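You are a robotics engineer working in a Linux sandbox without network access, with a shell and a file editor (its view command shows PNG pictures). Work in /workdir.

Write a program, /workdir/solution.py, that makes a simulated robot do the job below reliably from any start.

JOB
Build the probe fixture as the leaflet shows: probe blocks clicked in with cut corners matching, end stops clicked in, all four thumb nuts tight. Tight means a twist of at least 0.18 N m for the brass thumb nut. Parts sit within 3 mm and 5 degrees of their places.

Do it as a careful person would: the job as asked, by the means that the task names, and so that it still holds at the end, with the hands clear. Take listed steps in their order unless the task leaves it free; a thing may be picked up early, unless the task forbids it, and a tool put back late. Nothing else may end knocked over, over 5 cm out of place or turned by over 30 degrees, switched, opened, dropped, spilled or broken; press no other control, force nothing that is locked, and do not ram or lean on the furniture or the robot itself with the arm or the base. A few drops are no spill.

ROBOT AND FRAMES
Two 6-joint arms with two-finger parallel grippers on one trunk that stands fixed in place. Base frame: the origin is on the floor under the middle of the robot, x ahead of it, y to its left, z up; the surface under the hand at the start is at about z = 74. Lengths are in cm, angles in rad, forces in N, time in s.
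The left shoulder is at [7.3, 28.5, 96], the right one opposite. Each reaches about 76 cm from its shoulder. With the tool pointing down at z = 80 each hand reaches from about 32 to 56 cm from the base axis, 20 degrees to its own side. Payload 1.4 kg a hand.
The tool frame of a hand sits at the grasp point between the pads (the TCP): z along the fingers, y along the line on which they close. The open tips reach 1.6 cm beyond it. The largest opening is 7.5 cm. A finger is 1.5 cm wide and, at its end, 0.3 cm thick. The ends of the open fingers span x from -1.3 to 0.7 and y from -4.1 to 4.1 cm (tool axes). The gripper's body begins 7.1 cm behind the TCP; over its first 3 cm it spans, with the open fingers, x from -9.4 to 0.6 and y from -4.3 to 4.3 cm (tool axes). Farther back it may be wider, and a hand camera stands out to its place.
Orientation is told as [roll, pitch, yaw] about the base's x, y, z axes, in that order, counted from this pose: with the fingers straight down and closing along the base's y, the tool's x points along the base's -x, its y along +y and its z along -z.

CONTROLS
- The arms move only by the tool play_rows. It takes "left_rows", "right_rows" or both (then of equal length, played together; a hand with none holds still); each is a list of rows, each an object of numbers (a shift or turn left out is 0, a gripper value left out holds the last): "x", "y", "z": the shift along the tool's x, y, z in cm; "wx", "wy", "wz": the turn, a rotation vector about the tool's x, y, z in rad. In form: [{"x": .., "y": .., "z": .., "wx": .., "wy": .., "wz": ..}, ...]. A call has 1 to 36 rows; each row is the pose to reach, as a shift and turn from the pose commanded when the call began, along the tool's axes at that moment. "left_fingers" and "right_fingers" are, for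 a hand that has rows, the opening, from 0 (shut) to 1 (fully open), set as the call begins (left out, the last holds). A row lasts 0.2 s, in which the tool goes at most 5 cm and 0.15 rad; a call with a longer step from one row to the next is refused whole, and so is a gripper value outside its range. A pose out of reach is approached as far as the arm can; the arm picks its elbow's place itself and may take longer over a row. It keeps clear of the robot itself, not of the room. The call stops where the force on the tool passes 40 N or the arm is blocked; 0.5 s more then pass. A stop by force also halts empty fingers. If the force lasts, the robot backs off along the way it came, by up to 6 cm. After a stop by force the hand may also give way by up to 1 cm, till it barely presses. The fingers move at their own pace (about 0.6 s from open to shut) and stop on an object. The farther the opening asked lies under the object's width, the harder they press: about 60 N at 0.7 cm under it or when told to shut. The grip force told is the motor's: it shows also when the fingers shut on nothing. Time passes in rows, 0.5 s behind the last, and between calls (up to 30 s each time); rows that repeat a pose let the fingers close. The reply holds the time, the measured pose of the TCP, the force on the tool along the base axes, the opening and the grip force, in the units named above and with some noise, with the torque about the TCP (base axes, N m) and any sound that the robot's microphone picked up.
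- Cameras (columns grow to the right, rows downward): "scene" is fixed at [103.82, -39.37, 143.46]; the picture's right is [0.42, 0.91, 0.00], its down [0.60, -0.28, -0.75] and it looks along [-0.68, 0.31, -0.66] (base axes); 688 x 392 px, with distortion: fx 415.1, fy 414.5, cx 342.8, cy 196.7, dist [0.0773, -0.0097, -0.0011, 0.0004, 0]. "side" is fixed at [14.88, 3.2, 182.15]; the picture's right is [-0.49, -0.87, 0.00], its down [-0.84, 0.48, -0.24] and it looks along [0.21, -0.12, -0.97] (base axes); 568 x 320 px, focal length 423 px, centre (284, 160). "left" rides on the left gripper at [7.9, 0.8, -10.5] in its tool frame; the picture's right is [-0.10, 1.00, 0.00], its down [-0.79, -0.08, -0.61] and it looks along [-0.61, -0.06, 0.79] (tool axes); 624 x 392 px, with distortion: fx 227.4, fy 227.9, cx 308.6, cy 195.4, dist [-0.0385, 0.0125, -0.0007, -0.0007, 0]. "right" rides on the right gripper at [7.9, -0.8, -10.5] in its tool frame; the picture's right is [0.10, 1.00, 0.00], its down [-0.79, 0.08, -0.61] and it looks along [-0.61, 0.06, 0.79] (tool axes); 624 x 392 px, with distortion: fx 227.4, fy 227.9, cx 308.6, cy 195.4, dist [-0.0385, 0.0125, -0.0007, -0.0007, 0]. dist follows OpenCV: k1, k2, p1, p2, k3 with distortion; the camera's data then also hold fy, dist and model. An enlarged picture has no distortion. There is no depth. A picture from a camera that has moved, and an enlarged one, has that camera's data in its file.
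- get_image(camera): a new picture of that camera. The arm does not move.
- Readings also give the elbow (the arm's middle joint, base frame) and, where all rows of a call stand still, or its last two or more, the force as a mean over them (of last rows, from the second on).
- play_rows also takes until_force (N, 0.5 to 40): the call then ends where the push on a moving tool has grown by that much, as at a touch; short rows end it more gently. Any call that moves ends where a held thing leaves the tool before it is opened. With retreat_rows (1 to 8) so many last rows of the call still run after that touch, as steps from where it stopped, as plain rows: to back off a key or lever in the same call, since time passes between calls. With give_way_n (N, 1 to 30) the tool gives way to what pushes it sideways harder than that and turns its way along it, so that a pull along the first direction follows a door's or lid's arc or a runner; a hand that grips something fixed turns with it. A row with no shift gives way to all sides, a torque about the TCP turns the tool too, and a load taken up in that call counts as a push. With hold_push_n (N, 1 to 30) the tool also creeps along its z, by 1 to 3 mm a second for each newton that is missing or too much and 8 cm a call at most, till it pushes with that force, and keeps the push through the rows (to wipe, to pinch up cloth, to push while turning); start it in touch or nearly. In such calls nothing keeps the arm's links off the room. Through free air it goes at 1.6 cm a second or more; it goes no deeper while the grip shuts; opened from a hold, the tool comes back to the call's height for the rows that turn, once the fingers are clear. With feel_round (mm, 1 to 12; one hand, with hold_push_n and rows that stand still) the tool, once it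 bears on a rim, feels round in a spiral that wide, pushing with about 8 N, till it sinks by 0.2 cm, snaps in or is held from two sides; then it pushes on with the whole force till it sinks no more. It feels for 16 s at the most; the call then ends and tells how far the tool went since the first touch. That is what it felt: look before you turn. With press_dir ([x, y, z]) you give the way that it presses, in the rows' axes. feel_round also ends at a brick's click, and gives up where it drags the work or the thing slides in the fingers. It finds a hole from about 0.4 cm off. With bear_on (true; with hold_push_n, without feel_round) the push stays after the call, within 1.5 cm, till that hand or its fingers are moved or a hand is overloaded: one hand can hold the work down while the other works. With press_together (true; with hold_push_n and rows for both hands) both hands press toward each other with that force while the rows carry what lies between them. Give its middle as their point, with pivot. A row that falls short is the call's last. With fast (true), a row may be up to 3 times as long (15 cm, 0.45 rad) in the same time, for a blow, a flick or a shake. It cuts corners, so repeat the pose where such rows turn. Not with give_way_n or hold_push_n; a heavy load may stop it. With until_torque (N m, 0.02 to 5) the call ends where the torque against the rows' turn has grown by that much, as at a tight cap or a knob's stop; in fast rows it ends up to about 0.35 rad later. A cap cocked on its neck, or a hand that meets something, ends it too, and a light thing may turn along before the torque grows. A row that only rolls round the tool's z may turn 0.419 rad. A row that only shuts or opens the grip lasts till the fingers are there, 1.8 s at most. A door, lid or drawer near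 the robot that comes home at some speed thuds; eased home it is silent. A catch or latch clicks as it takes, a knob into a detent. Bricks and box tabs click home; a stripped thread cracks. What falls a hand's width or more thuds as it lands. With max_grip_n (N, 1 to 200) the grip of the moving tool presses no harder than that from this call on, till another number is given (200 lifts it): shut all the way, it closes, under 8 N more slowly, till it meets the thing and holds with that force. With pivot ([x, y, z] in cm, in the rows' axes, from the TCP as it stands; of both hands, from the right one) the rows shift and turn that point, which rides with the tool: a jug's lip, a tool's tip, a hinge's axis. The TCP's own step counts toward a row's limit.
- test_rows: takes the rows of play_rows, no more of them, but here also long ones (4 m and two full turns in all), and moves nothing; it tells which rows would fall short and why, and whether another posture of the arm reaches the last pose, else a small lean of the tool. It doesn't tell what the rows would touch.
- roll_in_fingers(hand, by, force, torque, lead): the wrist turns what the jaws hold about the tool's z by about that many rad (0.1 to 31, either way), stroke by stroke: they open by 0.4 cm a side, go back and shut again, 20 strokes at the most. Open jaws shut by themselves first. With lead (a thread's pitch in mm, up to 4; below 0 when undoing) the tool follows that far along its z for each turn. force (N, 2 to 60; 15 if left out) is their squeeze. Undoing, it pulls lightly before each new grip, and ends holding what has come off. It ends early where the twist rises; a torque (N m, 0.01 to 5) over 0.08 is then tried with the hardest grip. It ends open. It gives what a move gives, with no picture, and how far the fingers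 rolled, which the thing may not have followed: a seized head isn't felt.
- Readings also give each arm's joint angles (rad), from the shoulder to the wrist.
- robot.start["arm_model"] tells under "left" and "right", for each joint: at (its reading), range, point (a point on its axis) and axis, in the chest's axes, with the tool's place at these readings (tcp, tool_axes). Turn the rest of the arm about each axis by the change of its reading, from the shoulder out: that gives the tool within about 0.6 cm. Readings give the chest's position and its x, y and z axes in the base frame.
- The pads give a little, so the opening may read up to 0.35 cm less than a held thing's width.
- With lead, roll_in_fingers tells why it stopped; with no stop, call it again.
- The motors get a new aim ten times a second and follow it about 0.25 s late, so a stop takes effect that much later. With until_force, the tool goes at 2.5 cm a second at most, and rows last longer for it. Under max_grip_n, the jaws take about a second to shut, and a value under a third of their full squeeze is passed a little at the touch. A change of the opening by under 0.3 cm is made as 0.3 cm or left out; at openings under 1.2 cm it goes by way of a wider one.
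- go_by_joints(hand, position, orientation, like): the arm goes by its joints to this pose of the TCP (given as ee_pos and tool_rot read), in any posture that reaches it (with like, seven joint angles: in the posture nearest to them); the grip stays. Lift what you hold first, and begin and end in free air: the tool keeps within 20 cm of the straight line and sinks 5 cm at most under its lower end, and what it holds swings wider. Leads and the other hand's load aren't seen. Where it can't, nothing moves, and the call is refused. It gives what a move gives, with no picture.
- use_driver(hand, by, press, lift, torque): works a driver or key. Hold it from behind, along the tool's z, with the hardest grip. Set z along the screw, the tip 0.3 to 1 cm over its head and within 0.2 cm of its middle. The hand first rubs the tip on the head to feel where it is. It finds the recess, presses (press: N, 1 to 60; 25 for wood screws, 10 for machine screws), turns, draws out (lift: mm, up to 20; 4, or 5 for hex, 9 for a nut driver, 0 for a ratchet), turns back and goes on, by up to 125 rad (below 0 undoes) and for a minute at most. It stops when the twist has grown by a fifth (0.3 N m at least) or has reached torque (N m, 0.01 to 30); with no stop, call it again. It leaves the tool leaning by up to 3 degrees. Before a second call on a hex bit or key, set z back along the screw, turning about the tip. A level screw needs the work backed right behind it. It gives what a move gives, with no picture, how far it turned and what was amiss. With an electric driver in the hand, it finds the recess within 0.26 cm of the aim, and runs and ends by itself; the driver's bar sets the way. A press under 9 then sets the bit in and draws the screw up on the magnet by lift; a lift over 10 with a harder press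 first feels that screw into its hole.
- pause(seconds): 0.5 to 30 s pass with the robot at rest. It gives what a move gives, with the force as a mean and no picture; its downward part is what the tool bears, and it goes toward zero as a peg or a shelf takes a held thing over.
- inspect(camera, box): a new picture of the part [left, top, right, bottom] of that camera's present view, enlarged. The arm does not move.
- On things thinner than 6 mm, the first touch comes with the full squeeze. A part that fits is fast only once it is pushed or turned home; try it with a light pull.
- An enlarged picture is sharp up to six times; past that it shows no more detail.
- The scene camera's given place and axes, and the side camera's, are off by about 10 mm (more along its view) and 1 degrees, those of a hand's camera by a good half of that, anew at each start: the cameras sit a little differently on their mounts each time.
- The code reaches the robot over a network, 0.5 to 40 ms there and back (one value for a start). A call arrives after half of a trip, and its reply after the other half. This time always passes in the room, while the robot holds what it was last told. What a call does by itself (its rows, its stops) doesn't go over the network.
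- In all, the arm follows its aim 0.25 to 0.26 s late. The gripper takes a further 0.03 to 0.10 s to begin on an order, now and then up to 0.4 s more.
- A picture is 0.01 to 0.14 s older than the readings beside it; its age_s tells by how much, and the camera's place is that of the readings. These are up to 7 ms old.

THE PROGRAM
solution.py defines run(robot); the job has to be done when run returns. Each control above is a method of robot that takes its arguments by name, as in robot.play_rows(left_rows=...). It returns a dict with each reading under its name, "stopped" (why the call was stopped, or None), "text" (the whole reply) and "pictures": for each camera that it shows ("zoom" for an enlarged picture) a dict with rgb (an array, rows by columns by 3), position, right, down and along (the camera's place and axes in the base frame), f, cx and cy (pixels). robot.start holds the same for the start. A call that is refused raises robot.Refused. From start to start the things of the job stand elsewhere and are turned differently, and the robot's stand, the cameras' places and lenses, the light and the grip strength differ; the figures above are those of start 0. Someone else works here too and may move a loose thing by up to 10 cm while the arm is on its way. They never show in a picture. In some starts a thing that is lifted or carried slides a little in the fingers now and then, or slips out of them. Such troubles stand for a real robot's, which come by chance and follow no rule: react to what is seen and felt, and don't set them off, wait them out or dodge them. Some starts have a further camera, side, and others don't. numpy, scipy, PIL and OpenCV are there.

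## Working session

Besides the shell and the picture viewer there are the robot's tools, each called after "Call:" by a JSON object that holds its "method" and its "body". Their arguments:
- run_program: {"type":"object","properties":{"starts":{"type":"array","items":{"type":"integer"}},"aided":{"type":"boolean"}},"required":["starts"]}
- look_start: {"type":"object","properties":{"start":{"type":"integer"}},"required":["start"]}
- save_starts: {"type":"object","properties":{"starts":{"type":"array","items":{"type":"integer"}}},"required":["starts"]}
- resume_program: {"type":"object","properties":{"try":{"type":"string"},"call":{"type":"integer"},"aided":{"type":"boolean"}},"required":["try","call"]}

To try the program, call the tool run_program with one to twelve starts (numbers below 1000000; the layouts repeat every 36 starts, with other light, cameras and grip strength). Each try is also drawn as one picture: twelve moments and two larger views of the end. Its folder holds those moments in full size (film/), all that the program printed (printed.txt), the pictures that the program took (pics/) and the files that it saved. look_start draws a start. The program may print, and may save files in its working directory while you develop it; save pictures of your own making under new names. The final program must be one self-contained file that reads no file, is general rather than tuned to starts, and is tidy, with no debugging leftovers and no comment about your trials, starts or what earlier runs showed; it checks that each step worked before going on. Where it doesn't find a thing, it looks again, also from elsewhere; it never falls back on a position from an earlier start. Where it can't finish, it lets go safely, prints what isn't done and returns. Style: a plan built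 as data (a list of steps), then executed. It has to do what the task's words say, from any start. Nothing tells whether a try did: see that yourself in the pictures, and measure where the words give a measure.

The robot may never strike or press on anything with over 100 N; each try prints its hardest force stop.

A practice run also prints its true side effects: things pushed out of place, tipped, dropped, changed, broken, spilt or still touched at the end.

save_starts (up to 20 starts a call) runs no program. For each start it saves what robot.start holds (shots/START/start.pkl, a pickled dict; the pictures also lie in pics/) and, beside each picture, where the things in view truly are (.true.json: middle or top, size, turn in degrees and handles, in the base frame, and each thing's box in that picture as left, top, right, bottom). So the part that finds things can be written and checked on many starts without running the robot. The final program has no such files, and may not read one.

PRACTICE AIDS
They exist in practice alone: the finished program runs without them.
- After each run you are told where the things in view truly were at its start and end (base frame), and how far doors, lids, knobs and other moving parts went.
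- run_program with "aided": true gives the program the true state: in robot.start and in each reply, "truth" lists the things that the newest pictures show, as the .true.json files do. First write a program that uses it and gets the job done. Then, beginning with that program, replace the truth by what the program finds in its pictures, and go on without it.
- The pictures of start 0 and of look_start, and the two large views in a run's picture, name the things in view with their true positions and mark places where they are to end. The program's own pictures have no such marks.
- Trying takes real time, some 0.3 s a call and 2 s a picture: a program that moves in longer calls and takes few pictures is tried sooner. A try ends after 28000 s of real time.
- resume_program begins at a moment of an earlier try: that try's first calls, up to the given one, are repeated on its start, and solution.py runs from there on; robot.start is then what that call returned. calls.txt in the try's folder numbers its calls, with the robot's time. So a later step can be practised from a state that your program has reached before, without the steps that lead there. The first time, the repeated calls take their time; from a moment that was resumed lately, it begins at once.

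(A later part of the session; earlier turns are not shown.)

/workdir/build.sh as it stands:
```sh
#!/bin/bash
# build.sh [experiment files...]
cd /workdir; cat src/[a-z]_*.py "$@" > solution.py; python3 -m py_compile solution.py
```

```bash
cd /workdir && cat exp/dev.py exp/lab.py exp/x6.py exp/tail.py lib.py show.py; cat exp/x3.py exp/x4.py; ls runs; df -h /workdir | tail -1
```

```text
import pickle, time, os, sys, traceback
np.set_printoptions(precision=2, suppress=True, linewidth=200)
_LOG = open('log.txt', 'a', buffering=1)
class Rec:
    """records calls for offline replay"""
    def __init__(s, robot):
        s._r = robot; s.start = robot.start; s.Refused = robot.Refused; s.n = 0; s.t = robot.start.get('t', 0)
        s._f = open('rec.pkl', 'wb'); s._dump(('start', {}, robot.start)); s.npic = 0
    def _dump(s, item):
        name, kw, r = item
        if isinstance(r, dict):
            r = dict(r); r['pictures'] = {k: {**v, 'rgb': cv2.imencode('.png', v['rgb'])[1]} for k, v in (r.get('pictures') or {}).items()}
        pickle.dump((name, kw, r), s._f); s._f.flush()
    def __getattr__(s, name):
        def call(**kw):
            s.n += 1
            try: r = getattr(s._r, name)(**kw)
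            except s.Refused as e:
                s._dump((name, kw, str(e))); raise
            s._dump((name, kw, r)); s.t = r.get('t', s.t)
            return r
        return call
_ROBOT = [None]
def log(*a):
    r = _ROBOT[0]
    print(f'[{r.n} {r.t:.0f}s]' if r else '', *a, file=_LOG)
def dev(robot):
    _ROBOT[0] = robot if 'npic' in vars(robot) else Rec(robot)
    return _ROBOT[0]
def keep(name, obj):
    pickle.dump(obj, open(name + '.pkl', 'wb'))
def packpic(p, **kw):
    return dict(rgb=p.rgb, f=p.f, cx=p.centre[0] + .5, cy=p.centre[1] + .5, T=p.T, **kw)
def _kinds(): return BLOCKS + [SPRINGS, NUTS, STOPS]
def snap(state, tag):
    class P(pickle.Pickler):
        def persistent_id(s, o):
            if isinstance(o, Rec): return 'robot'
            if isinstance(o, Kind): return 'kind:' + o.name
            if isinstance(o, type) and globals().get(o.__name__) is o: return 'class:' + o.__name__
    P(open(f'snap_{tag}.pkl', 'wb')).dump(state)
    log('SNAP', tag, 'call', _ROBOT[0].n)
def restore(robot, path):
    class U(pickle.Unpickler):
        def persistent_load(s, p):
            if p == 'robot': return robot
            return next(k for k in _kinds() if k.name == p[5:]) if p.startswith('kind:') else globals()[p[6:]]
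    return U(open('/workdir/runs/' + path, 'rb')).load()

def kind_of(n):
    return next((b for b in BLOCKS if b.name == n), None) or (SPRINGS if 'spring' in n else NUTS if 'nut' in n else STOPS)
PICS = []
def pic_out(pic, tag, solids=()):
    im = pic.rgb.copy()
    for so in solids:
        cv2.polylines(im, [cv2.convexHull((np.clip(pic.project(so), -3000, 3000) * 16).astype(np.int32))], True, (255, 0, 255), 1, cv2.LINE_AA, 4)
    cv2.putText(im, tag, (4, 16), 0, .5, (0, 0, 0), 3); cv2.putText(im, tag, (4, 16), 0, .5, (255, 255, 0), 1)
    cv2.imwrite(f'v{_ROBOT[0].n:04d}_{len(PICS)}.png', im[..., ::-1]); PICS.append(packpic(pic, tag=tag)); keep('pics', PICS)
def examine0(L, a, t):
    kind = kind_of(t['name']); c = np.array(t['centre']); X = apply(a.model.mount @ inv(a.root), c); X[2] = c[2] - 74
    crops = []
    for az, el in [(2.4, 1.1), (-2.2, .6)]:
        a.follow(route(a, L.things, view_from(a, L.things, X, az, el, 16, 22, L.rng), 7.5))
        crops.append(a.look(X + box(7, 7, -2, 2)).closeup(X, 9))
    T, fit, score, fill = find_pose(kind, crops, X, L.things[:1])
    log('found', kind.name, six(T), fit.matched, fill)
    return Part(kind.name, kind.solids, T, kind=kind)
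def pick0(L, a, part, goals, things):
    mv = plan_move([a], part, goals, things, [], lambda a, T: np.zeros(T.shape[:2]))
    log('move', mv.cost, mv.opening, six(mv.hold))
    kind = part.kind; T = mv.start @ mv.hold
    a.correction = np.eye(4)
    a.follow(route(a, L.things, shift(z=HOVER) @ T, 7.5), opening=mv.opening)
    crop = a.look(part.middle + box(5, 5, -2, 2)).closeup(part.middle, 7)
    P, fit, fill = track(kind, crop, mv.start, [], prior_of(mv.start, .5, .3, .01, .03), 1.0)
    log('hover', (P - mv.start)[:3, 3], fit.matched, fill); pic_out(crop, 'hover', [apply(P, s) for s in kind.solids])
    T = P @ mv.hold
    a.follow(a.line(T), .5); a.settle(T, .12); log('miss', a.miss(T))
    a.grip(0, max_grip_n=8 if kind is SPRINGS else 200); show(a, 'gripped')
    hand = inv(a.tool) @ P
    a.follow(a.line(shift(z=HOVER) @ a.tool), .6); show(a, 'lifted')
    hand[1, 3] = inv(mv.hold)[1, 3]
    return in_hand0(a, kind, hand)
def in_hand0(a, kind, hand):
    T = a.tool @ hand; X = apply(T, kind.middle)
    crop = a.look(X + box(4, 4, -2, 2)).closeup(X, 7)
    R = np.kron(np.eye(2), hand[:3, :3]); prior = R.T @ np.diag(1 / np.square([.25, .05, .25, .01, .07, .01])) @ R
    P, fit, fill = track(kind, crop, T, [], prior, .6)
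    new = inv(a.tool) @ P
    log('in hand', six(new @ inv(hand)) * [1, 1, 1, 57, 57, 57], 'mid', apply(new, kind.middle), fit.matched, fill); pic_out(crop, 'hand', [apply(P, s) for s in kind.solids])
    return new
def sight0(L, a):
    pic = sight_board(a, L.things, a.look())
    if pic: a.correction = pic.T @ inv(a.camera); pic_out(pic, 'sight', BASE)
def part_now(a, hand, goal, tag):
    d = six(inv(goal) @ a.tool @ hand) * [10, 10, 10, 57, 57, 57]
    log(tag, d.round(1), 'F', a.force, 'w', a.width, extra(a.reply))

def bring0(L, a, kind, hand, goal, above):
    if kind.round:
        T = kind.copies(goal)[:24] @ inv(hand); goal = kind.copies(goal)[np.argmin(reach_costs(a, T) + .3 * np.abs(np.nan_to_num(a.joints(T)) - a.q).max(-1))]
    T = goal @ inv(hand)
    a.follow(route(a, L.things, shift(z=HOVER) @ T, a.width, apply(hand, kind.corners))); sight0(L, a)
    hand = in_hand0(a, kind, hand); T = goal @ inv(hand)
    a.follow(a.line(shift(z=above) @ T), .5); sight0(L, a); a.settle(shift(z=above) @ T, .07); part_now(a, hand, goal, 'above')
    return hand, goal

def run(robot):
    robot = dev(robot)
    cell = Cell(robot)
    views = []
    for arm in cell.arms[::-1]:
        if arm.name == 'right':
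            o = cell.arms[1]; arm.model.told_mount = o.model.mount @ inv(o.root) @ arm.root; arm.model.set(arm.model.x)
        cell.calibrate(arm)
        log(arm.name, arm.model.x.reshape(5, 6) * np.array([[1, 1, 1, 57.3, 57.3, 57.3]] * 2 + [[57.3] * 6] * 3))
    x, y = TABLE[:, 0], TABLE[:, 1]
    prior = np.where((x > 14) & (np.abs(y) < 20), 0, 1.0) * np.where((y > -54) & (y < 16), 1, np.where((y > 20) & (y < 42) & (np.abs(x) < 14), .7, .1))
    for k in range(16):
        wanted = prior * .3 ** cell.seen
        log('wanted', wanted.sum() / prior.sum(), (cell.seen[prior == 1] == 0).mean(), (cell.seen[prior == 1] < 2).mean())
        arm, q, wide, near = cell.scan(wanted)
        views.append((arm.name, q, packpic(wide, hidden=wide.hidden), packpic(near, hidden=near.hidden)))
    snap((cell, views, robot.start.get('truth')), 'survey')

_run = run
def run(robot):
    try:
        _run(robot)
    except Exception:
        print(traceback.format_exc()[-900:])
"""offline helpers: exec(open('lib.py').read())"""
import glob,pickle,sys,os,json
for _f in sorted(glob.glob('/workdir/src/[a-z]_*.py')):exec(compile(open(_f).read(),_f,'exec'))
np.set_printoptions(precision=2,suppress=True,linewidth=200)
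def log(*a):print(*a)
def records(d):
    f=open(d+'/rec.pkl','rb')
    while True:
        try:n,kw,r=pickle.load(f)
        except Exception:return
        yield n,kw,r
def decode(r):
    if isinstance(r,dict):r={**r,'pictures':{k:{**v,'rgb':cv2.imdecode(v['rgb'],1)} for k,v in r['pictures'].items()}}
    return r
def save(img,name='/workdir/tmp/a.png'):cv2.imwrite(name,np.ascontiguousarray(img[...,::-1]))
def tile(imgs,cols,scale=1):
    imgs=[cv2.resize(i,None,fx=scale,fy=scale,interpolation=cv2.INTER_AREA if scale<1 else cv2.INTER_CUBIC) for i in imgs]
    h=max(i.shape[0] for i in imgs);w=max(i.shape[1] for i in imgs)
    out=np.zeros((h*((len(imgs)+cols-1)//cols),w*cols,3),np.uint8)
    for k,i in enumerate(imgs):out[k//cols*h:k//cols*h+i.shape[0],k%cols*w:k%cols*w+i.shape[1]]=i
    return out
def draw(img,pic,solids,col=(255,0,255),s=1):
    for so in solids:
        uv=(np.clip(pic.project(so),-3000,3000)+.5)*s-.5
        cv2.polylines(img,[cv2.convexHull((uv*16).astype(np.int32))],True,col,1,cv2.LINE_AA,4)
    return img
def label(img,t):
    cv2.putText(img,str(t),(4,16),0,.5,(0,0,0),3);cv2.putText(img,str(t),(4,16),0,.5,(255,255,0),1);return img
def unpack(d):return Picture(d,d['T'])
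def tri(obs):
    A=np.zeros((3,3));b=np.zeros(3);L=[]
    for p,uv in obs:
        d=unit(p.rays(uv));P=np.eye(3)-np.outer(d,d);A+=P;b+=P@p.T[:3,3];L.append((P,p.T[:3,3]))
    X=np.linalg.solve(A,b);return X,round(max(norm(P@(X-o)) for P,o in L),3)
def solve_dims(obs,g0):
    """obs: list of (picture, [(expr, uv)])"""
    from scipy.optimize import least_squares
    names=list(g0);x0=list(g0.values())
    for p,o in obs:
        X=np.array([eval(a,dict(g0)) for a,b in o],float);U=np.array([(np.array(b)-p.centre)/p.f for a,b in o])
        ok,r,t=cv2.solvePnP(X,U,np.eye(3),None,flags=cv2.SOLVEPNP_SQPNP);x0+=[*t.ravel(),*r.ravel()]
    def res(x):
        g=dict(zip(names,x));out=[]
        for k,(p,o) in enumerate(obs):
            c=apply(motion(x[len(names)+6*k:][:6]),[eval(a,g) for a,b in o]);out.append((c[:,:2]/c[:,2:]*p.f+p.centre-[b for a,b in o]).ravel())
        return np.concatenate(out)
    s=least_squares(res,x0,loss='soft_l1');print({n:round(float(v),2) for n,v in zip(names,s.x)},res(s.x).std().round(2))
#!/usr/bin/env python3
"""show.py [rundir] [from] [to] [cols] [scale]: tiles the v*.png of a run into tmp/a.png"""
import sys,glob,os,cv2,numpy as np
a=sys.argv[1:]
d=sorted(glob.glob('/workdir/runs/*'))[-1] if not a or a[0]=='-' else glob.glob('/workdir/runs/'+a[0]+'*')[0]
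lo,hi,cols,sc=(int(a[1]) if len(a)>1 else 0),(int(a[2]) if len(a)>2 else 99999),(int(a[3]) if len(a)>3 else 3),(float(a[4]) if len(a)>4 else 1)
fs=[f for f in sorted(glob.glob(d+'/v*.png')) if lo<=int(os.path.basename(f)[1:5])<=hi][:30]
if os.path.exists('/workdir/tmp/a.png'):os.remove('/workdir/tmp/a.png')
H=int(388*sc);ims=[cv2.imread(f) for f in fs];ims=[cv2.resize(i,(int(i.shape[1]*H/i.shape[0]),H),interpolation=cv2.INTER_AREA if H<i.shape[0] else cv2.INTER_CUBIC) for i in ims]
W=int(624*sc)*cols;rows=[];x=W
for i in ims:
    if x+i.shape[1]>W:rows.append(np.zeros((H,W,3),np.uint8));x=0
    rows[-1][:,x:x+i.shape[1]]=i;x+=i.shape[1]
cv2.imwrite('/workdir/tmp/a.png',np.vstack(rows));print(d,[os.path.basename(f)[1:5] for f in fs])

def run(robot):
    robot = dev(robot)
    L = restore(robot, '015_start0/snap_cal.pkl')
    a = L.arms['right']; a.heard = 0
    part = examine0(L, a, next(t for t in L.truth if 'blue' in t['name'])); kind = part.kind
    if part.T[0, 0] < 0: part.T = part.T @ pose(rot_z(math.pi))
    goal = shift(*SOCKETS[1], 1.7)
    hand = pick0(L, a, part, kind.copies(goal), L.things[:3] + [Thing('pocket', [box(2.9, 3.7, -.8, .7)], part.T)])
    hand, goal = bring0(L, a, kind, hand, goal, 1.2); T = goal @ inv(hand)
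    snap((L, hand), 'above')
    a.follow(a.line(shift(z=.2) @ T), .3); part_now(a, hand, goal, 'down')
    for f in (2, 4, 7, 10, 14, 18, 22, 26, 30):
        a.strain(a.q + a.lead_for(a.q, -UP * f, goal[:3, 3] + UP), 2); part_now(a, hand, goal, f'F {f}')
        if f == 4: pic_out(a.look(goal[:3, 3] + box(5, 5, 0, 3)), 'f4', BASE[1:5])
    a.strain(a.q + a.lead_for(a.q, -UP * 1, goal[:3, 3] + UP), 4); a.strain(a.q, 1); part_now(a, hand, goal, 'relaxed')
    sight0(L, a); part_now(a, hand, goal, 'sighted'); hand = in_hand0(a, kind, hand); part_now(a, hand, goal, 'refit')
    a.grip(3.6); a.follow(a.line(shift(z=5) @ a.tool), .6); a.grip(7.5)
    pic_out(a.look(box(12, 10, 1.6, 4)), 'end', [apply(goal, s) for s in BLOCK])
    L.things.append(Thing('blue', BLOCK, goal))
    snap(L, 'blue')
    part = examine0(L, a, [t for t in L.truth if 'spring' in t['name']][3]); kind = part.kind
    goal = shift(*POSTS[3], POST_TOP)
    hand = pick0(L, a, part, kind.copies(shift(*POSTS[3], 2)), L.things[:3])
    hand, goal = bring0(L, a, kind, hand, goal, .5); T = goal @ inv(hand)
    pic_out(a.look(goal[:3, 3] + box(3, 3, -2, 3)), 'above', BASE[5:])
    for z in (-.5, -1.5, -3.8):
        a.follow(a.line(shift(z=z) @ T), .4); part_now(a, hand, goal, f'down {z}')
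    a.grip(2.6); a.follow(a.line(shift(z=6) @ a.tool), .6); a.grip(7.5)
    pic_out(a.look(box(3, 3, 1.6, 6, POSTS[3])), 'spring', [apply(shift(*POSTS[3], 1.6), s) for s in SPRING])
    snap(L, 'spring')
    part = examine0(L, a, [t for t in L.truth if 'nut' in t['name']][0]); kind = part.kind
    goal = shift(*POSTS[1], POST_TOP)
    hand = pick0(L, a, part, kind.copies(shift(*POSTS[1], 5.4)), L.things[:3] + [Thing('tray', [box(8, 8, -.7, 0)], part.T)])
    hand, goal = bring0(L, a, kind, hand, goal, .5); T = goal @ inv(hand)
    snap((L, hand, goal), 'nut')
    a.follow(a.line(shift(z=-.5) @ T), .3); part_now(a, hand, goal, 'down')
    for f in (2, 4, 1):
        a.strain(a.q + a.lead_for(a.q, -UP * f, goal[:3, 3] + UP), 2); part_now(a, hand, goal, f'F {f}')
    sight0(L, a); part_now(a, hand, goal, 'sighted')
    pic_out(a.look(goal[:3, 3] + box(3, 3, -2, 3)), 'on post', BASE[5:])
    for k in range(3):
        r = robot.roll_in_fingers(hand='right', by=20, force=15, torque=.3, lead=1.25); a.take(r); a.relax(); log(extra(r)); part_now(a, hand, goal, 'rolled')
        pic_out(a.look(goal[:3, 3] + box(3, 3, -2, 3)), 'rolled', BASE[5:])

def run(robot):
    robot = dev(robot)
    L, hand, goal = restore(robot, '017_start0/snap_nut.pkl')
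    a = L.arms['right']; T = goal @ inv(hand); X = goal[:3, 3]
    angles = np.arange(-360, 361, 5) * DEG
    Ts = np.array([about(X, rot_z(t)) @ T for t in angles]); q = a.joints(Ts); ok = a.slack(q) > .11
    i = j = len(angles) // 2
    while ok[i - 1]: i -= 1
    while ok[j + 1]: j += 1
    log('range', angles[i] / DEG, angles[j] / DEG)
    up = lambda z, k: a.joints(shift(z=z) @ Ts[k])
    a.follow([up(.8, k) for k in range(len(angles) // 2, j + 1, 2)] + [up(.8, j)]); sight0(L, a); a.settle(shift(z=.4) @ Ts[j], .07); part_now(a, hand, goal, 'above')
    a.follow([up(-.4, j)], .3); part_now(a, hand, goal, 'down')
    def state(tag):
        P = a.tool @ hand
        lead = inverse(a.aim, a.side) - a.q
        log(tag, 'pos', ((P[:3, 3] - X) * 10).round(1), 'tilt', round(tilt_of(P) / DEG, 1), 'yaw', round(yaw_of(P) / DEG, 1), 'lead', lead / DEG, 'M', a.reply['right_wrist_torque'], 'w', a.width, extra(a.reply))
    z = -.1
    for stroke in range(44):
        ks = list(range(j, i - 1, -1))
        qs = [up(z, k) for k in ks]
        qs = [x + a.lead_for(x, -UP * 2.0 * (stroke < 2), X) for x in qs]
        a.follow(qs); state(f'stroke {stroke}')
        z = max(z - .125 * 80 / 360, -1.0)
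        if stroke % 6 == 0 or stroke > 30:
            sight0(L, a); h = inv(a.tool) @ shift(z=z) @ goal; h = in_hand0(a, NUTS, h); log('nut z', (a.tool @ h)[:3, 3] - X)
        a.grip(3.6); a.follow([up(z, k) for k in range(i, j + 1, 2)] + [up(z, j)]); a.grip(0, max_grip_n=15)
    snap((L, hand, goal), 'tight')
002_start1
004_start0
005_start0
007_start0
007_start15
007_start21
007_start3
008_start2
009_start3
010_start1
010_start21
011_start21
012_start21
012_start3
013_start21
014_start10
014_start16
014_start22
014_start26
014_start35
014_start7
015_start0
016_start0
017_start0
018_start0
019_start0
020_start0
021_start0
022_start7
/dev/vda        252G  2.8G   79G   4% /
```

View /workdir/start0/pics/000_scene.png

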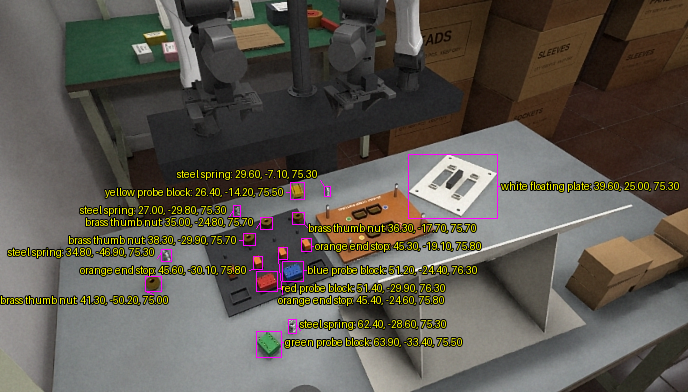

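```bash
cd /workdir && ./build.sh exp/dev.py exp/x6.py exp/tail.py && cat runs/022_start7/log.txt | tail -50; ls runs/022_start7 | head -30
```

```text
[3 4s] marks left 8.14 0.98 110 [ 2.6  0.1  5.9 -2.5 -0.5  7.7]
[5 6s] marks left 0.49 0.86 84 [ 4.9 -2.1  4.7  1.2  0.3  0.2]
[7 9s] marks left 0.71 1.0 115 [ 9.3  3.3  0.4 -0.2 -2.7  0.7]
[9 12s] marks left 0.7 0.99 117 [-7.7 -9.6 -0.   0.4 -0.6  0.1]
[11 15s] marks left 0.4 0.87 297 [-3.7  2.3 -4.   1.2 -0.9  0.7]
[13 20s] marks left 0.32 0.95 191 [-5.5  1.8 -0.9 -0.7  0.8 -0.5]
[15 22s] marks left 0.18 0.97 226 [ 2.5  1.9  0.3 -0.1  0.   0.5]
[17 26s] marks left 0.2 0.88 222 [-3.1 -2.8 -0.2  0.1  0.3 -0.3]
[20 34s] fingers left 7.5 0.85 161 [-0.6 -0.1 -4.   0.2 -0.   0.3]
[22 36s] fingers left 2.38 0.93 373 [ 0.3 -0.2 -1.  -0.1  0.5  0. ]
[23 37s] left [[  7.65   5.18  -0.6   -0.23  -1.8  -10.39]
 [ -0.04  -0.06   0.5   -0.05   0.17  -0.11]
 [  0.     0.39  -0.45   2.12  -0.41   2.51]
 [  0.     0.03   0.05   0.38   1.16   0.  ]
 [  0.     0.    -0.    -0.05   0.13   0.04]]
[26 42s] marks right 7.4 0.97 118 [22.3  4.   6.5 -0.1 -4.3  1.3]
[28 44s] marks right 0.78 1.0 114 [-1.8  0.9  1.8  0.4 -0.2 -0.1]
[30 47s] marks right 1.08 0.98 119 [-2.3 -0.9  9.2 -0.4 -0.4 -0.2]
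[32 50s] marks right 0.49 0.99 160 [ 1.3  0.4  3.4  0.3 -0.4 -0.2]
[34 52s] marks right 0.29 0.88 323 [ 1.5 -1.3  1.6 -0.5 -0.2 -0.1]
[36 56s] marks right 0.3 0.97 243 [ 3.7 -2.  -3.   0.  -0.1  0.1]
[38 60s] marks right 0.26 0.89 198 [ 1.2 -1.7 -0.3 -0.8  1.  -0.4]
[40 63s] marks right 0.15 0.96 236 [ 0.5 -3.1 -0.2  0.1 -0.2 -0. ]
[43 69s] fingers right 7.5 0.71 132 [-2.   0.4 -3.  -0.1 -0.1 -0.2]
[45 71s] fingers right 2.38 0.67 259 [-1.2  0.1  2.1 -0.3  0.8 -0.7]
[46 72s] right [[ 0.32 -0.65  0.43 -0.23  0.75 -0.08]
 [ 0.2  -0.19  0.18  0.06  0.37  0.52]
 [-0.    0.72 -0.04  2.08 -1.06  1.07]
 [ 0.   -0.01 -0.01  0.26  0.49  0.  ]
 [ 0.    0.   -0.    0.08  0.03  0.02]]
[46 72s] wanted 1.0 1.0 1.0
[49 74s] wanted 0.8607058571122076 0.764030612244898 1.0
[52 77s] wanted 0.7298219266251876 0.5459183673469388 0.985969387755102
[55 82s] wanted 0.6303261102767646 0.4017857142857143 0.9030612244897959
[58 87s] wanted 0.5202424372452263 0.22321428571428573 0.875
[61 91s] wanted 0.4501823642995065 0.14285714285714285 0.7474489795918368
[65 101s] wanted 0.37704355288564684 0.14285714285714285 0.7474489795918368
[69 108s] wanted 0.32513301866552236 0.06887755102040816 0.7142857142857143
[72 113s] wanted 0.2920328255739111 0.044642857142857144 0.6122448979591837
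[75 115s] wanted 0.26410341128513193 0.04081632653061224 0.4885204081632653
[78 120s] wanted 0.2292873846813988 0.036989795918367346 0.31505102040816324
[82 125s] wanted 0.19214728599013087 0.015306122448979591 0.28061224489795916
[85 127s] wanted 0.16998787813773866 0.01403061224489796 0.1875
[89 135s] wanted 0.1499565543874705 0.003826530612244898 0.15178571428571427
[92 139s] wanted 0.13474435743402702 0.0012755102040816326 0.1211734693877551
[96 146s] wanted 0.1193807015661875 0.0012755102040816326 0.1211734693877551
[99 149s] SNAP survey call 99
calls.txt
film
film.png
log.txt
pics
printed.txt
rec.pkl
snap_survey.pkl
solution.py
```

Call:
{"method": "run_program", "body": {"starts": [21,16,22,10,26,35,12,4,25], "aided": true}}

```text
start 21: the program ran to its end; ended at 131 s after 98 calls; force stops 0; side effects: none; picture: runs/023_start21/film.png
truly, at the start (base frame, cm): white floating plate middle [37.6, 28.2, 75.3], turned 6.0 degrees; steel spring middle [62.2, -31.2, 75.3], turned -172.0 degrees; steel spring middle [55.8, -30.3, 75.3], turned -112.0 degrees; steel spring middle [26.2, -8.8, 75.3], turned -50.0 degrees; steel spring middle [27.8, -47.1, 75.3], turned -31.0 degrees; red probe block middle [46.0, -32.3, 76.3], turned -90.0 degrees; yellow probe block middle [23.2, -0.1, 75.5], turned -102.0 degrees; blue probe block middle [46.0, -26.8, 76.3], turned -90.0 degrees; green probe block middle [33.3, -47.3, 75.5], turned -35.0 degrees; brass thumb nut middle [27.1, -14.7, 75.0], turned -72.0 degrees; orange end stop middle [40.2, -21.3, 75.8], turned -90.0 degrees; brass thumb nut middle [32.5, -25.9, 75.7], turned 122.0 degrees; orange end stop middle [40.2, -26.8, 75.8], turned -90.0 degrees; brass thumb nut middle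 [29.8, -32.3, 75.7], turned -90.0 degrees; orange end stop middle [40.2, -32.3, 75.8], turned -90.0 degrees; brass thumb nut middle [41.3, -50.0, 75.0], turned 70.0 degrees
truly, at the end (base frame, cm): white floating plate middle [37.6, 28.2, 75.3], turned 6.0 degrees; steel spring middle [62.2, -31.2, 75.3], turned -172.0 degrees; steel spring middle [55.8, -30.3, 75.3], turned -112.0 degrees; steel spring middle [26.2, -8.8, 75.3], turned -50.0 degrees; red probe block middle [46.0, -32.3, 76.3], turned -90.0 degrees; yellow probe block middle [23.2, -0.1, 75.5], turned -102.0 degrees; blue probe block middle [46.0, -26.8, 76.3], turned -90.0 degrees; green probe block middle [33.3, -47.3, 75.5], turned -35.0 degrees; brass thumb nut middle [27.1, -14.7, 75.0], turned -72.0 degrees; orange end stop middle [40.2, -21.3, 75.8], turned -90.0 degrees; brass thumb nut middle [32.5, -25.9, 75.7], turned 122.0 degrees; orange end stop middle [40.2, -26.8, 75.8], turned -90.0 degrees; brass thumb nut middle [29.8, -32.3, 75.7], turned -90.0 degrees; orange end stop middle [40.2, -32.3, 75.8], turned -90.0 degrees; brass thumb nut middle [41.3, -50.0, 75.0], turned 70.0 degrees; orange end stop middle [40.2, -37.8, 75.8], turned -90.0 degrees

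start 16: the program ran to its end; ended at 138 s after 98 calls; force stops 0; side effects: none; picture: runs/023_start16/film.png
truly, at the start (base frame, cm): white floating plate middle [51.3, 45.2, 75.3], turned 36.0 degrees; steel spring middle [46.9, -3.3, 76.0], turned -58.0 degrees; steel spring middle [35.4, 0.5, 75.3], turned 58.0 degrees; steel spring middle [69.8, -17.0, 75.3], turned -113.0 degrees; steel spring middle [32.4, -13.6, 75.3], turned 21.0 degrees; red probe block middle [56.0, -17.3, 76.3], turned -90.0 degrees; yellow probe block middle [32.1, 11.5, 75.5], turned 56.0 degrees; blue probe block middle [56.0, -11.8, 76.3], turned -90.0 degrees; green probe block middle [44.1, -25.5, 76.2], turned -93.0 degrees; brass thumb nut middle [56.6, -1.3, 75.3], turned -9.0 degrees; orange end stop middle [51.1, -1.4, 74.6], turned 66.0 degrees; brass thumb nut middle [39.8, -11.8, 75.7], turned -90.0 degrees; orange end stop middle [50.2, -11.8, 75.8], turned -90.0 degrees; brass thumb nut middle [42.0, -18.0, 75.7], turned -146.0 degrees; orange end stop middle [50.2, -17.3, 75.8], turned -90.0 degrees; brass thumb nut middle [46.2, -36.5, 75.0], turned -83.0 degrees
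truly, at the end (base frame, cm): white floating plate middle [51.3, 45.2, 75.3], turned 36.0 degrees; steel spring middle [46.9, -3.3, 76.0], turned -58.0 degrees; steel spring middle [35.4, 0.5, 75.3], turned 58.0 degrees; steel spring middle [69.8, -17.0, 75.3], turned -113.0 degrees; steel spring middle [32.4, -13.6, 75.3], turned 21.0 degrees; red probe block middle [56.0, -17.3, 76.3], turned -90.0 degrees; yellow probe block middle [32.1, 11.5, 75.5], turned 56.0 degrees; blue probe block middle [56.0, -11.8, 76.3], turned -90.0 degrees; green probe block middle [44.1, -25.5, 76.2], turned -93.0 degrees; brass thumb nut middle [56.6, -1.3, 75.3], turned -9.0 degrees; orange end stop middle [51.1, -1.4, 74.6], turned 66.0 degrees; brass thumb nut middle [39.8, -11.8, 75.7], turned -90.0 degrees; orange end stop middle [50.2, -11.8, 75.8], turned -90.0 degrees; brass thumb nut middle [42.0, -18.0, 75.7], turned -146.0 degrees; orange end stop middle [50.2, -17.3, 75.8], turned -90.0 degrees; brass thumb nut middle [46.2, -36.5, 75.0], turned -83.0 degrees

start 22: the program ran to its end; ended at 137 s after 98 calls; force stops 0; side effects: none; picture: runs/023_start22/film.png
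truly, at the start (base frame, cm): white floating plate middle [42.7, 32.7, 75.3], turned 99.0 degrees; steel spring middle [35.3, 11.4, 75.3], turned -81.0 degrees; steel spring middle [30.6, -17.4, 75.3], turned 174.0 degrees; steel spring middle [62.7, -30.1, 75.3], turned -11.0 degrees; steel spring middle [48.1, -44.9, 75.3], turned 103.0 degrees; red probe block middle [56.0, -27.3, 76.3], turned -90.0 degrees; yellow probe block middle [55.4, -10.3, 75.3], turned 6.0 degrees; blue probe block middle [56.0, -21.7, 76.3], turned -90.0 degrees; green probe block middle [56.0, -32.8, 76.3], turned -90.0 degrees; brass thumb nut middle [36.3, -2.4, 75.0], turned 129.0 degrees; orange end stop middle [50.2, -16.3, 75.8], turned -90.0 degrees; brass thumb nut middle [39.8, -21.7, 75.7], turned -90.0 degrees; orange end stop middle [50.2, -21.8, 75.8], turned -90.0 degrees; brass thumb nut middle [43.2, -27.2, 75.7], turned 34.0 degrees; orange end stop middle [50.2, -27.3, 75.8], turned -90.0 degrees; brass thumb nut middle [45.6, -37.0, 75.2], turned 159.0 degrees
truly, at the end (base frame, cm): white floating plate middle [42.7, 32.7, 75.3], turned 99.0 degrees; steel spring middle [35.3, 11.4, 75.3], turned -81.0 degrees; steel spring middle [30.6, -17.4, 75.3], turned 174.0 degrees; steel spring middle [62.7, -30.1, 75.3], turned -11.0 degrees; steel spring middle [48.1, -44.9, 75.3], turned 103.0 degrees; red probe block middle [56.0, -27.3, 76.3], turned -90.0 degrees; yellow probe block middle [55.4, -10.3, 75.3], turned 6.0 degrees; blue probe block middle [56.0, -21.7, 76.3], turned -90.0 degrees; green probe block middle [56.0, -32.8, 76.3], turned -90.0 degrees; brass thumb nut middle [36.3, -2.4, 75.0], turned 129.0 degrees; orange end stop middle [50.2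, -16.3, 75.8], turned -90.0 degrees; brass thumb nut middle [39.8, -21.7, 75.7], turned -90.0 degrees; orange end stop middle [50.2, -21.8, 75.8], turned -90.0 degrees; brass thumb nut middle [43.2, -27.2, 75.7], turned 34.0 degrees; orange end stop middle [50.2, -27.3, 75.8], turned -90.0 degrees; brass thumb nut middle [45.6, -37.0, 75.2], turned 159.0 degrees

start 10: the program ran to its end; ended at 137 s after 97 calls; force stops 0; side effects: none; picture: runs/023_start10/film.png
truly, at the start (base frame, cm): white floating plate middle [47.1, 37.1, 75.3], turned 159.0 degrees; steel spring middle [43.9, -30.6, 76.0], turned 135.0 degrees; steel spring middle [62.6, -29.3, 75.3], turned -141.0 degrees; steel spring middle [33.2, -3.5, 75.3], turned 179.0 degrees; steel spring middle [58.6, -43.7, 75.3], turned -39.0 degrees; red probe block middle [56.0, -27.3, 76.3], turned -90.0 degrees; yellow probe block middle [51.2, -10.5, 75.7], turned 17.0 degrees; blue probe block middle [56.0, -21.8, 76.3], turned -90.0 degrees; green probe block middle [68.2, -34.6, 75.5], turned -160.0 degrees; brass thumb nut middle [36.5, 4.3, 75.0], turned -16.0 degrees; orange end stop middle [50.2, -16.3, 75.8], turned -90.0 degrees; brass thumb nut middle [39.8, -21.8, 75.7], turned -90.0 degrees; orange end stop middle [50.2, -21.8, 75.8], turned -90.0 degrees; brass thumb nut middle [45.4, -26.0, 75.8], turned -129.0 degrees; orange end stop middle [50.2, -27.3, 75.8], turned -90.0 degrees; brass thumb nut middle [49.2, -47.7, 75.0], turned -131.0 degrees
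truly, at the end (base frame, cm): white floating plate middle [47.1, 37.1, 75.3], turned 159.0 degrees; steel spring middle [43.9, -30.6, 76.0], turned 135.0 degrees; steel spring middle [62.6, -29.3, 75.3], turned -141.0 degrees; steel spring middle [33.2, -3.5, 75.3], turned 179.0 degrees; steel spring middle [58.6, -43.7, 75.3], turned -39.0 degrees; red probe block middle [56.0, -27.3, 76.3], turned -90.0 degrees; yellow probe block middle [51.2, -10.5, 75.7], turned 17.0 degrees; blue probe block middle [56.0, -21.8, 76.3], turned -90.0 degrees; green probe block middle [68.2, -34.6, 75.5], turned -160.0 degrees; brass thumb nut middle [36.5, 4.3, 75.0], turned -16.0 degrees; orange end stop middle [50.2, -16.3, 75.8], turned -90.0 degrees; brass thumb nut middle [39.8, -21.8, 75.7], turned -90.0 degrees; orange end stop middle [50.2, -21.8, 75.8], turned -90.0 degrees; brass thumb nut middle [45.4, -26.0, 75.8], turned -129.0 degrees; orange end stop middle [50.2, -27.3, 75.8], turned -90.0 degrees; brass thumb nut middle [49.2, -47.7, 75.0], turned -131.0 degrees

start 26: the program ran to its end; ended at 137 s after 98 calls; force stops 0; side effects: none; picture: runs/023_start26/film.png
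truly, at the start (base frame, cm): white floating plate middle [43.1, 44.5, 75.3], turned -35.0 degrees; steel spring middle [60.2, -22.1, 75.3], turned -170.0 degrees; steel spring middle [25.7, -3.6, 75.3], turned -94.0 degrees; steel spring middle [25.5, -22.0, 75.3], turned 66.0 degrees; steel spring middle [64.5, -22.4, 75.3], turned -104.0 degrees; red probe block middle [51.8, -22.8, 76.3], turned -87.0 degrees; yellow probe block middle [29.3, 5.5, 75.5], turned 49.0 degrees; blue probe block middle [51.5, -17.4, 76.3], turned -87.0 degrees; green probe block middle [49.6, -34.6, 75.3], turned -16.0 degrees; brass thumb nut middle [31.5, 16.0, 75.0], turned 83.0 degrees; orange end stop middle [45.4, -12.2, 75.8], turned -87.0 degrees; brass thumb nut middle [35.3, -18.2, 75.7], turned -87.0 degrees; orange end stop middle [45.7, -17.7, 75.8], turned -87.0 degrees; brass thumb nut middle [35.6, -23.7, 75.7], turned -87.0 degrees; orange end stop middle [46.0, -23.1, 75.8], turned -87.0 degrees; brass thumb nut middle [41.3, -34.1, 75.3], turned 3.0 degrees
truly, at the end (base frame, cm): white floating plate middle [43.1, 44.5, 75.3], turned -35.0 degrees; steel spring middle [60.2, -22.1, 75.3], turned -170.0 degrees; steel spring middle [25.7, -3.6, 75.3], turned -94.0 degrees; steel spring middle [25.5, -22.0, 75.3], turned 66.0 degrees; steel spring middle [64.5, -22.4, 75.3], turned -104.0 degrees; red probe block middle [51.8, -22.8, 76.3], turned -87.0 degrees; yellow probe block middle [29.3, 5.5, 75.5], turned 49.0 degrees; blue probe block middle [51.5, -17.4, 76.3], turned -87.0 degrees; green probe block middle [49.6, -34.6, 75.3], turned -16.0 degrees; brass thumb nut middle [31.5, 16.0, 75.0], turned 83.0 degrees; orange end stop middle [45.4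, -12.2, 75.8], turned -87.0 degrees; brass thumb nut middle [35.3, -18.2, 75.7], turned -87.0 degrees; orange end stop middle [45.7, -17.7, 75.8], turned -87.0 degrees; brass thumb nut middle [35.6, -23.7, 75.7], turned -87.0 degrees; orange end stop middle [46.0, -23.1, 75.8], turned -87.0 degrees; brass thumb nut middle [41.3, -34.1, 75.3], turned 3.0 degrees

start 35: the program ran to its end; ended at 132 s after 98 calls; force stops 0; side effects: none; picture: runs/023_start35/film.png
truly, at the start (base frame, cm): white floating plate middle [40.1, 36.2, 75.3], turned 10.0 degrees; steel spring middle [68.2, -21.3, 75.3], turned 82.0 degrees; steel spring middle [29.5, -24.1, 75.3], turned -18.0 degrees; steel spring middle [33.6, -11.5, 75.3], turned 130.0 degrees; steel spring middle [24.1, -17.8, 75.3], turned 109.0 degrees; red probe block middle [51.3, -28.7, 76.3], turned -90.0 degrees; yellow probe block middle [32.6, 12.2, 75.5], turned -87.0 degrees; blue probe block middle [51.3, -23.2, 76.3], turned -90.0 degrees; green probe block middle [26.6, -29.5, 75.5], turned -116.0 degrees; brass thumb nut middle [27.0, -0.6, 75.0], turned 167.0 degrees; orange end stop middle [45.5, -17.7, 75.8], turned -90.0 degrees; brass thumb nut middle [35.1, -23.2, 75.7], turned -90.0 degrees; orange end stop middle [45.5, -23.2, 75.8], turned -90.0 degrees; brass thumb nut middle [35.1, -28.7, 75.7], turned -90.0 degrees; orange end stop middle [45.5, -28.7, 75.8], turned -90.0 degrees; brass thumb nut middle [47.0, -43.9, 75.0], turned 161.0 degrees
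truly, at the end (base frame, cm): white floating plate middle [40.1, 36.2, 75.3], turned 10.0 degrees; steel spring middle [68.2, -21.3, 75.3], turned 82.0 degrees; steel spring middle [29.5, -24.1, 75.3], turned -18.0 degrees; steel spring middle [33.6, -11.5, 75.3], turned 130.0 degrees; steel spring middle [24.1, -17.8, 75.3], turned 109.0 degrees; red probe block middle [51.3, -28.7, 76.3], turned -90.0 degrees; yellow probe block middle [32.6, 12.2, 75.5], turned -87.0 degrees; blue probe block middle [51.3, -23.2, 76.3], turned -90.0 degrees; green probe block middle [26.6, -29.5, 75.5], turned -116.0 degrees; brass thumb nut middle [27.0, -0.6, 75.0], turned 167.0 degrees; orange end stop middle [45.5, -17.7, 75.8], turned -90.0 degrees; brass thumb nut middle [35.1, -23.2, 75.7], turned -90.0 degrees; orange end stop middle [45.5, -23.2, 75.8], turned -90.0 degrees; brass thumb nut middle [35.1, -28.7, 75.7], turned -90.0 degrees; orange end stop middle [45.5, -28.7, 75.8], turned -90.0 degrees; brass thumb nut middle [47.0, -43.9, 75.0], turned 161.0 degrees

start 12: the program ran to its end; ended at 43 s after 33 calls; force stops 0; side effects: none; picture: runs/023_start12/film.png
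truly, at the start (base frame, cm): white floating plate middle [47.0, 27.4, 75.3], turned -154.0 degrees; steel spring middle [71.3, -29.7, 75.3], turned 36.0 degrees; steel spring middle [37.3, -25.1, 75.3], turned 128.0 degrees; steel spring middle [38.2, -32.5, 75.3], turned 110.0 degrees; steel spring middle [68.9, -34.4, 75.3], turned 14.0 degrees; red probe block middle [61.0, -32.3, 76.3], turned -90.0 degrees; yellow probe block middle [40.6, -4.7, 75.5], turned -137.0 degrees; blue probe block middle [61.0, -26.8, 76.3], turned -90.0 degrees; green probe block middle [70.7, -41.1, 75.5], turned -175.0 degrees; brass thumb nut middle [56.1, -16.9, 75.0], turned 131.0 degrees; orange end stop middle [55.2, -21.3, 75.8], turned -90.0 degrees; brass thumb nut middle [44.8, -26.8, 75.7], turned -90.0 degrees; orange end stop middle [55.2, -26.8, 75.8], turned -90.0 degrees; brass thumb nut middle [44.8, -32.3, 75.7], turned -90.0 degrees; orange end stop middle [55.2, -32.3, 75.8], turned -90.0 degrees; brass thumb nut middle [54.6, -44.9, 75.0], turned 108.0 degrees
truly, at the end (base frame, cm): white floating plate middle [47.0, 27.4, 75.3], turned -154.0 degrees; steel spring middle [71.3, -29.7, 75.3], turned 36.0 degrees; steel spring middle [37.3, -25.1, 75.3], turned 128.0 degrees; steel spring middle [38.2, -32.5, 75.3], turned 110.0 degrees; steel spring middle [68.9, -34.4, 75.3], turned 14.0 degrees; red probe block middle [61.0, -32.3, 76.3], turned -90.0 degrees; yellow probe block middle [40.6, -4.7, 75.5], turned -137.0 degrees; blue probe block middle [61.0, -26.8, 76.3], turned -90.0 degrees; green probe block middle [70.7, -41.1, 75.5], turned -175.0 degrees; brass thumb nut middle [56.1, -16.9, 75.0], turned 131.0 degrees; orange end stop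 middle [55.2, -21.3, 75.8], turned -90.0 degrees; brass thumb nut middle [44.8, -26.8, 75.7], turned -90.0 degrees; orange end stop middle [55.2, -26.8, 75.8], turned -90.0 degrees; brass thumb nut middle [44.8, -32.3, 75.7], turned -90.0 degrees; orange end stop middle [55.2, -32.3, 75.8], turned -90.0 degrees; brass thumb nut middle [54.6, -44.9, 75.0], turned 108.0 degrees
Traceback (most recent call last):
  File "solution.py", line 1604, in run
    _run(robot)
    ~~~~^^^^^^^
  File "solution.py", line 1590, in run
    cell.calibrate(arm)
    ~~~~~~~~~~~~~~^^^^^
  File "solution.py", line 1356, in calibrate
    calibrate(arm, self.things + [self.clutter], self.rng, 8)
    ~~~~~~~~~^^^^^^^^^^^^^^^^^^^^^^^^^^^^^^^^^^^^^^^^^^^^^^^^
  File "solution.py", line 1059, in calibrate
    raise Trouble("the board could not be seen well enough")
<run_path>.Trouble: the board could not be seen well enough

start 4: the program ran to its end; ended at 134 s after 98 calls; force stops 0; side effects: none; picture: runs/023_start4/film.png
truly, at the start (base frame, cm): white floating plate middle [47.0, 28.4, 75.3], turned 156.0 degrees; steel spring middle [34.8, -19.9, 75.3], turned -86.0 degrees; steel spring middle [47.2, -41.8, 75.3], turned 65.0 degrees; steel spring middle [61.2, -37.3, 74.7], turned 2.0 degrees; steel spring middle [65.7, -8.2, 75.3], turned -170.0 degrees; red probe block middle [61.0, -27.3, 76.3], turned -90.0 degrees; yellow probe block middle [36.5, -2.9, 75.5], turned 103.0 degrees; blue probe block middle [61.0, -21.8, 76.3], turned -90.0 degrees; green probe block middle [58.6, -41.5, 75.5], turned 0.0 degrees; brass thumb nut middle [42.1, -10.1, 75.0], turned -65.0 degrees; orange end stop middle [55.2, -16.3, 75.8], turned -90.0 degrees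; brass thumb nut middle [44.8, -21.7, 75.7], turned -90.0 degrees; orange end stop middle [55.2, -21.8, 75.8], turned -90.0 degrees; brass thumb nut middle [44.8, -27.2, 75.7], turned -90.0 degrees; orange end stop middle [55.2, -27.3, 75.8], turned -90.0 degrees; brass thumb nut middle [74.0, -34.6, 75.0], turned 44.0 degrees
truly, at the end (base frame, cm): white floating plate middle [47.0, 28.4, 75.3], turned 156.0 degrees; steel spring middle [34.8, -19.9, 75.3], turned -86.0 degrees; steel spring middle [47.2, -41.8, 75.3], turned 65.0 degrees; steel spring middle [61.2, -37.3, 74.7], turned 2.0 degrees; steel spring middle [65.7, -8.2, 75.3], turned -170.0 degrees; red probe block middle [61.0, -27.3, 76.3], turned -90.0 degrees; yellow probe block middle [36.5, -2.9, 75.5], turned 103.0 degrees; blue probe block middle [61.0, -21.8, 76.3], turned -90.0 degrees; green probe block middle [58.6, -41.5, 75.5], turned 0.0 degrees; brass thumb nut middle [42.1, -10.1, 75.0], turned -65.0 degrees; orange end stop middle [55.2, -16.3, 75.8], turned -90.0 degrees; brass thumb nut middle [44.8, -21.7, 75.7], turned -90.0 degrees; orange end stop middle [55.2, -21.8, 75.8], turned -90.0 degrees; brass thumb nut middle [44.8, -27.2, 75.7], turned -90.0 degrees; orange end stop middle [55.2, -27.3, 75.8], turned -90.0 degrees; brass thumb nut middle [74.0, -34.6, 75.0], turned 44.0 degrees

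start 25: the program ran to its end; ended at 133 s after 97 calls; force stops 0; side effects: none; picture: runs/023_start25/film.png
truly, at the start (base frame, cm): white floating plate middle [54.8, 41.6, 75.3], turned -71.0 degrees; steel spring middle [65.7, -18.3, 74.7], turned 90.0 degrees; steel spring middle [67.1, -13.9, 75.3], turned 136.0 degrees; steel spring middle [39.9, -11.1, 75.3], turned 79.0 degrees; steel spring middle [58.0, -35.8, 75.3], turned -74.0 degrees; red probe block middle [61.0, -22.3, 76.3], turned -90.0 degrees; yellow probe block middle [42.2, 19.4, 75.5], turned 164.0 degrees; blue probe block middle [61.0, -16.8, 76.3], turned -90.0 degrees; green probe block middle [71.7, -33.7, 75.5], turned -66.0 degrees; brass thumb nut middle [39.0, -3.3, 75.0], turned 173.0 degrees; orange end stop middle [55.2, -11.3, 75.8], turned -90.0 degrees; brass thumb nut middle [44.8, -16.8, 75.7], turned -90.0 degrees; orange end stop middle [55.2, -16.8, 75.8], turned -90.0 degrees; brass thumb nut middle [44.8, -22.3, 75.7], turned -90.0 degrees; orange end stop middle [55.2, -22.3, 75.8], turned -90.0 degrees; brass thumb nut middle [36.1, -31.2, 75.0], turned 156.0 degrees
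truly, at the end (base frame, cm): white floating plate middle [54.8, 41.6, 75.3], turned -71.0 degrees; steel spring middle [65.7, -18.3, 74.7], turned 90.0 degrees; steel spring middle [67.1, -13.9, 75.3], turned 136.0 degrees; steel spring middle [39.9, -11.1, 75.3], turned 79.0 degrees; steel spring middle [58.0, -35.8, 75.3], turned -74.0 degrees; red probe block middle [61.0, -22.3, 76.3], turned -90.0 degrees; yellow probe block middle [42.2, 19.4, 75.5], turned 164.0 degrees; blue probe block middle [61.0, -16.8, 76.3], turned -90.0 degrees; green probe block middle [71.7, -33.7, 75.5], turned -66.0 degrees; brass thumb nut middle [39.0, -3.3, 75.0], turned 173.0 degrees; orange end stop middle [55.2, -11.3, 75.8], turned -90.0 degrees; brass thumb nut middle [44.8, -16.8, 75.7], turned -90.0 degrees; orange end stop middle [55.2, -16.8, 75.8], turned -90.0 degrees; brass thumb nut middle [44.8, -22.3, 75.7], turned -90.0 degrees; orange end stop middle [55.2, -22.3, 75.8], turned -90.0 degrees; brass thumb nut middle [36.1, -31.2, 75.0], turned 156.0 degrees
```

```bash
cd /workdir && cat runs/023_start12/log.txt; for s in 21 16 22 10 26 35 4 25; do echo $s; grep -h "marks\|fingers" runs/023_start$s/log.txt | awk '{printf "%s:%s/%s ", $4,$6,$7}'; echo; done
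```

```text
[3 4s] marks left 8.42 0.61 73 [ 22.3 -33.5  22.1   4.7  -8.    3. ]
[5 7s] marks left 1.23 0.46 55 [-5.8 16.4 -4.7  1.6 -0.3 -2.2]
[7 9s] marks left 0.86 0.57 73 [ -2.7   7.  -11.3  -0.   -0.8  -2.3]
[9 13s] marks left 1.12 0.13 13 [ 4.4 -2.4  7.   0.  -0.6  0.1]
[11 15s] marks left 1.17 0.81 104 [-17.8   8.5 -10.4  -7.1   2.3  -2.7]
[13 17s] marks left 0.67 0.44 52 [-3.7 -8.6  5.7 -0.4 -0.5 -0.2]
[15 19s] marks left 0.66 0.48 47 [-2.9 -8.   9.3 -1.9 -0.  -0.4]
[17 20s] marks left 0.78 0.04 5 [-3.8 -2.2  1.4 -0.2  0.7 -0.2]
[19 23s] marks left 0.74 0.28 37 [ 5.9  1.   4.2 -1.3  0.1  0.7]
[21 24s] marks left 0.67 0.74 79 [-9.5 -7.1 10.1  0.2 -0.5  0.3]
[23 26s] marks left 0.3 0.45 97 [-5.6  1.8 -0.9 -0.5  0.5 -0.6]
[25 29s] marks left 0.39 0.77 183 [-10.    6.   21.3  -1.3   1.3  -1. ]
[27 34s] marks left 0.22 0.39 105 [-1.  -2.1  4.7 -1.3  0.7 -1.4]
[29 37s] marks left 0.2 0.55 170 [-4.3  3.7 -5.3 -1.3  1.2 -0.2]
[31 40s] marks left 0.26 0.4 82 [-2.6  2.8 -2.6  0.5 -0.2 -0.3]
[33 43s] marks left 0.2 0.59 153 [-1.6 -1.6 -3.1 -1.   0.5 -0.4]
21
left:1.0/112 left:0.99/136 left:1.0/159 left:0.99/139 left:0.73/230 left:0.91/233 left:0.89/183 left:0.93/300 left:0.85/158 left:0.96/375 right:0.98/115 right:0.98/111 right:0.99/132 right:1.0/153 right:1.0/251 right:0.94/281 right:0.93/219 right:0.99/311 right:0.86/160 right:0.96/376 
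16
left:0.95/109 left:0.96/108 left:0.97/144 left:0.98/122 left:0.97/250 left:0.83/288 left:0.85/331 left:0.98/232 left:0.88/165 left:0.88/345 right:1.0/148 right:1.0/128 right:0.99/128 right:0.96/108 right:0.76/218 right:1.0/262 right:1.0/240 right:0.93/179 right:0.87/162 right:0.97/375 
22
left:0.99/122 left:1.0/110 left:0.97/148 left:0.95/132 left:0.92/230 left:0.85/207 left:0.97/237 left:0.97/199 left:0.9/167 left:0.96/374 right:0.98/129 right:0.98/152 right:0.98/137 right:0.92/129 right:0.77/263 right:0.87/229 right:0.99/225 right:0.98/236 right:0.87/161 right:0.9/348 
10
left:0.9/120 left:0.87/148 left:0.93/140 left:0.9/137 left:0.98/222 left:0.89/220 left:1.0/237 left:0.98/198 left:0.87/164 left:0.85/336 right:0.99/122 right:0.97/138 right:0.99/100 right:0.94/116 right:0.89/226 right:0.94/218 right:0.94/211 right:0.87/285 right:0.89/165 right:0.95/372 
26
left:0.95/122 left:0.91/124 left:0.99/124 left:1.0/131 left:1.0/212 left:0.88/245 left:0.96/230 left:0.94/250 left:0.88/161 left:0.97/384 right:1.0/118 right:0.97/135 right:0.98/127 right:0.98/131 right:0.9/233 right:0.98/264 right:0.99/238 right:0.8/286 right:0.89/164 right:0.83/329 
35
left:0.95/122 left:0.95/167 left:1.0/134 left:0.99/104 left:0.87/237 left:0.88/233 left:0.94/180 left:0.92/179 left:0.9/171 left:0.95/374 right:0.99/122 right:1.0/138 right:0.95/125 right:0.99/124 right:0.94/228 right:0.95/204 right:0.86/334 right:0.87/282 right:0.8/146 right:0.75/293 
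4
left:0.94/120 left:0.95/106 left:0.97/131 left:1.0/123 left:0.93/237 left:0.96/260 left:0.91/344 left:0.94/218 left:0.88/163 left:0.95/375 right:0.99/125 right:0.92/141 right:0.99/107 right:0.97/121 right:0.93/230 right:0.86/274 right:0.98/204 right:0.96/236 right:0.91/166 right:0.87/341 
25
left:1.0/158 left:1.0/139 left:1.0/155 left:1.0/138 left:0.91/223 left:0.91/287 left:0.88/194 left:0.92/232 left:0.89/167 left:0.84/332 right:0.99/114 right:1.0/135 right:0.92/130 right:0.99/123 right:0.9/290 right:0.84/329 right:0.96/194 right:0.98/200 right:0.89/163 right:0.84/332 
```

View /workdir/runs/023_start12/film.png

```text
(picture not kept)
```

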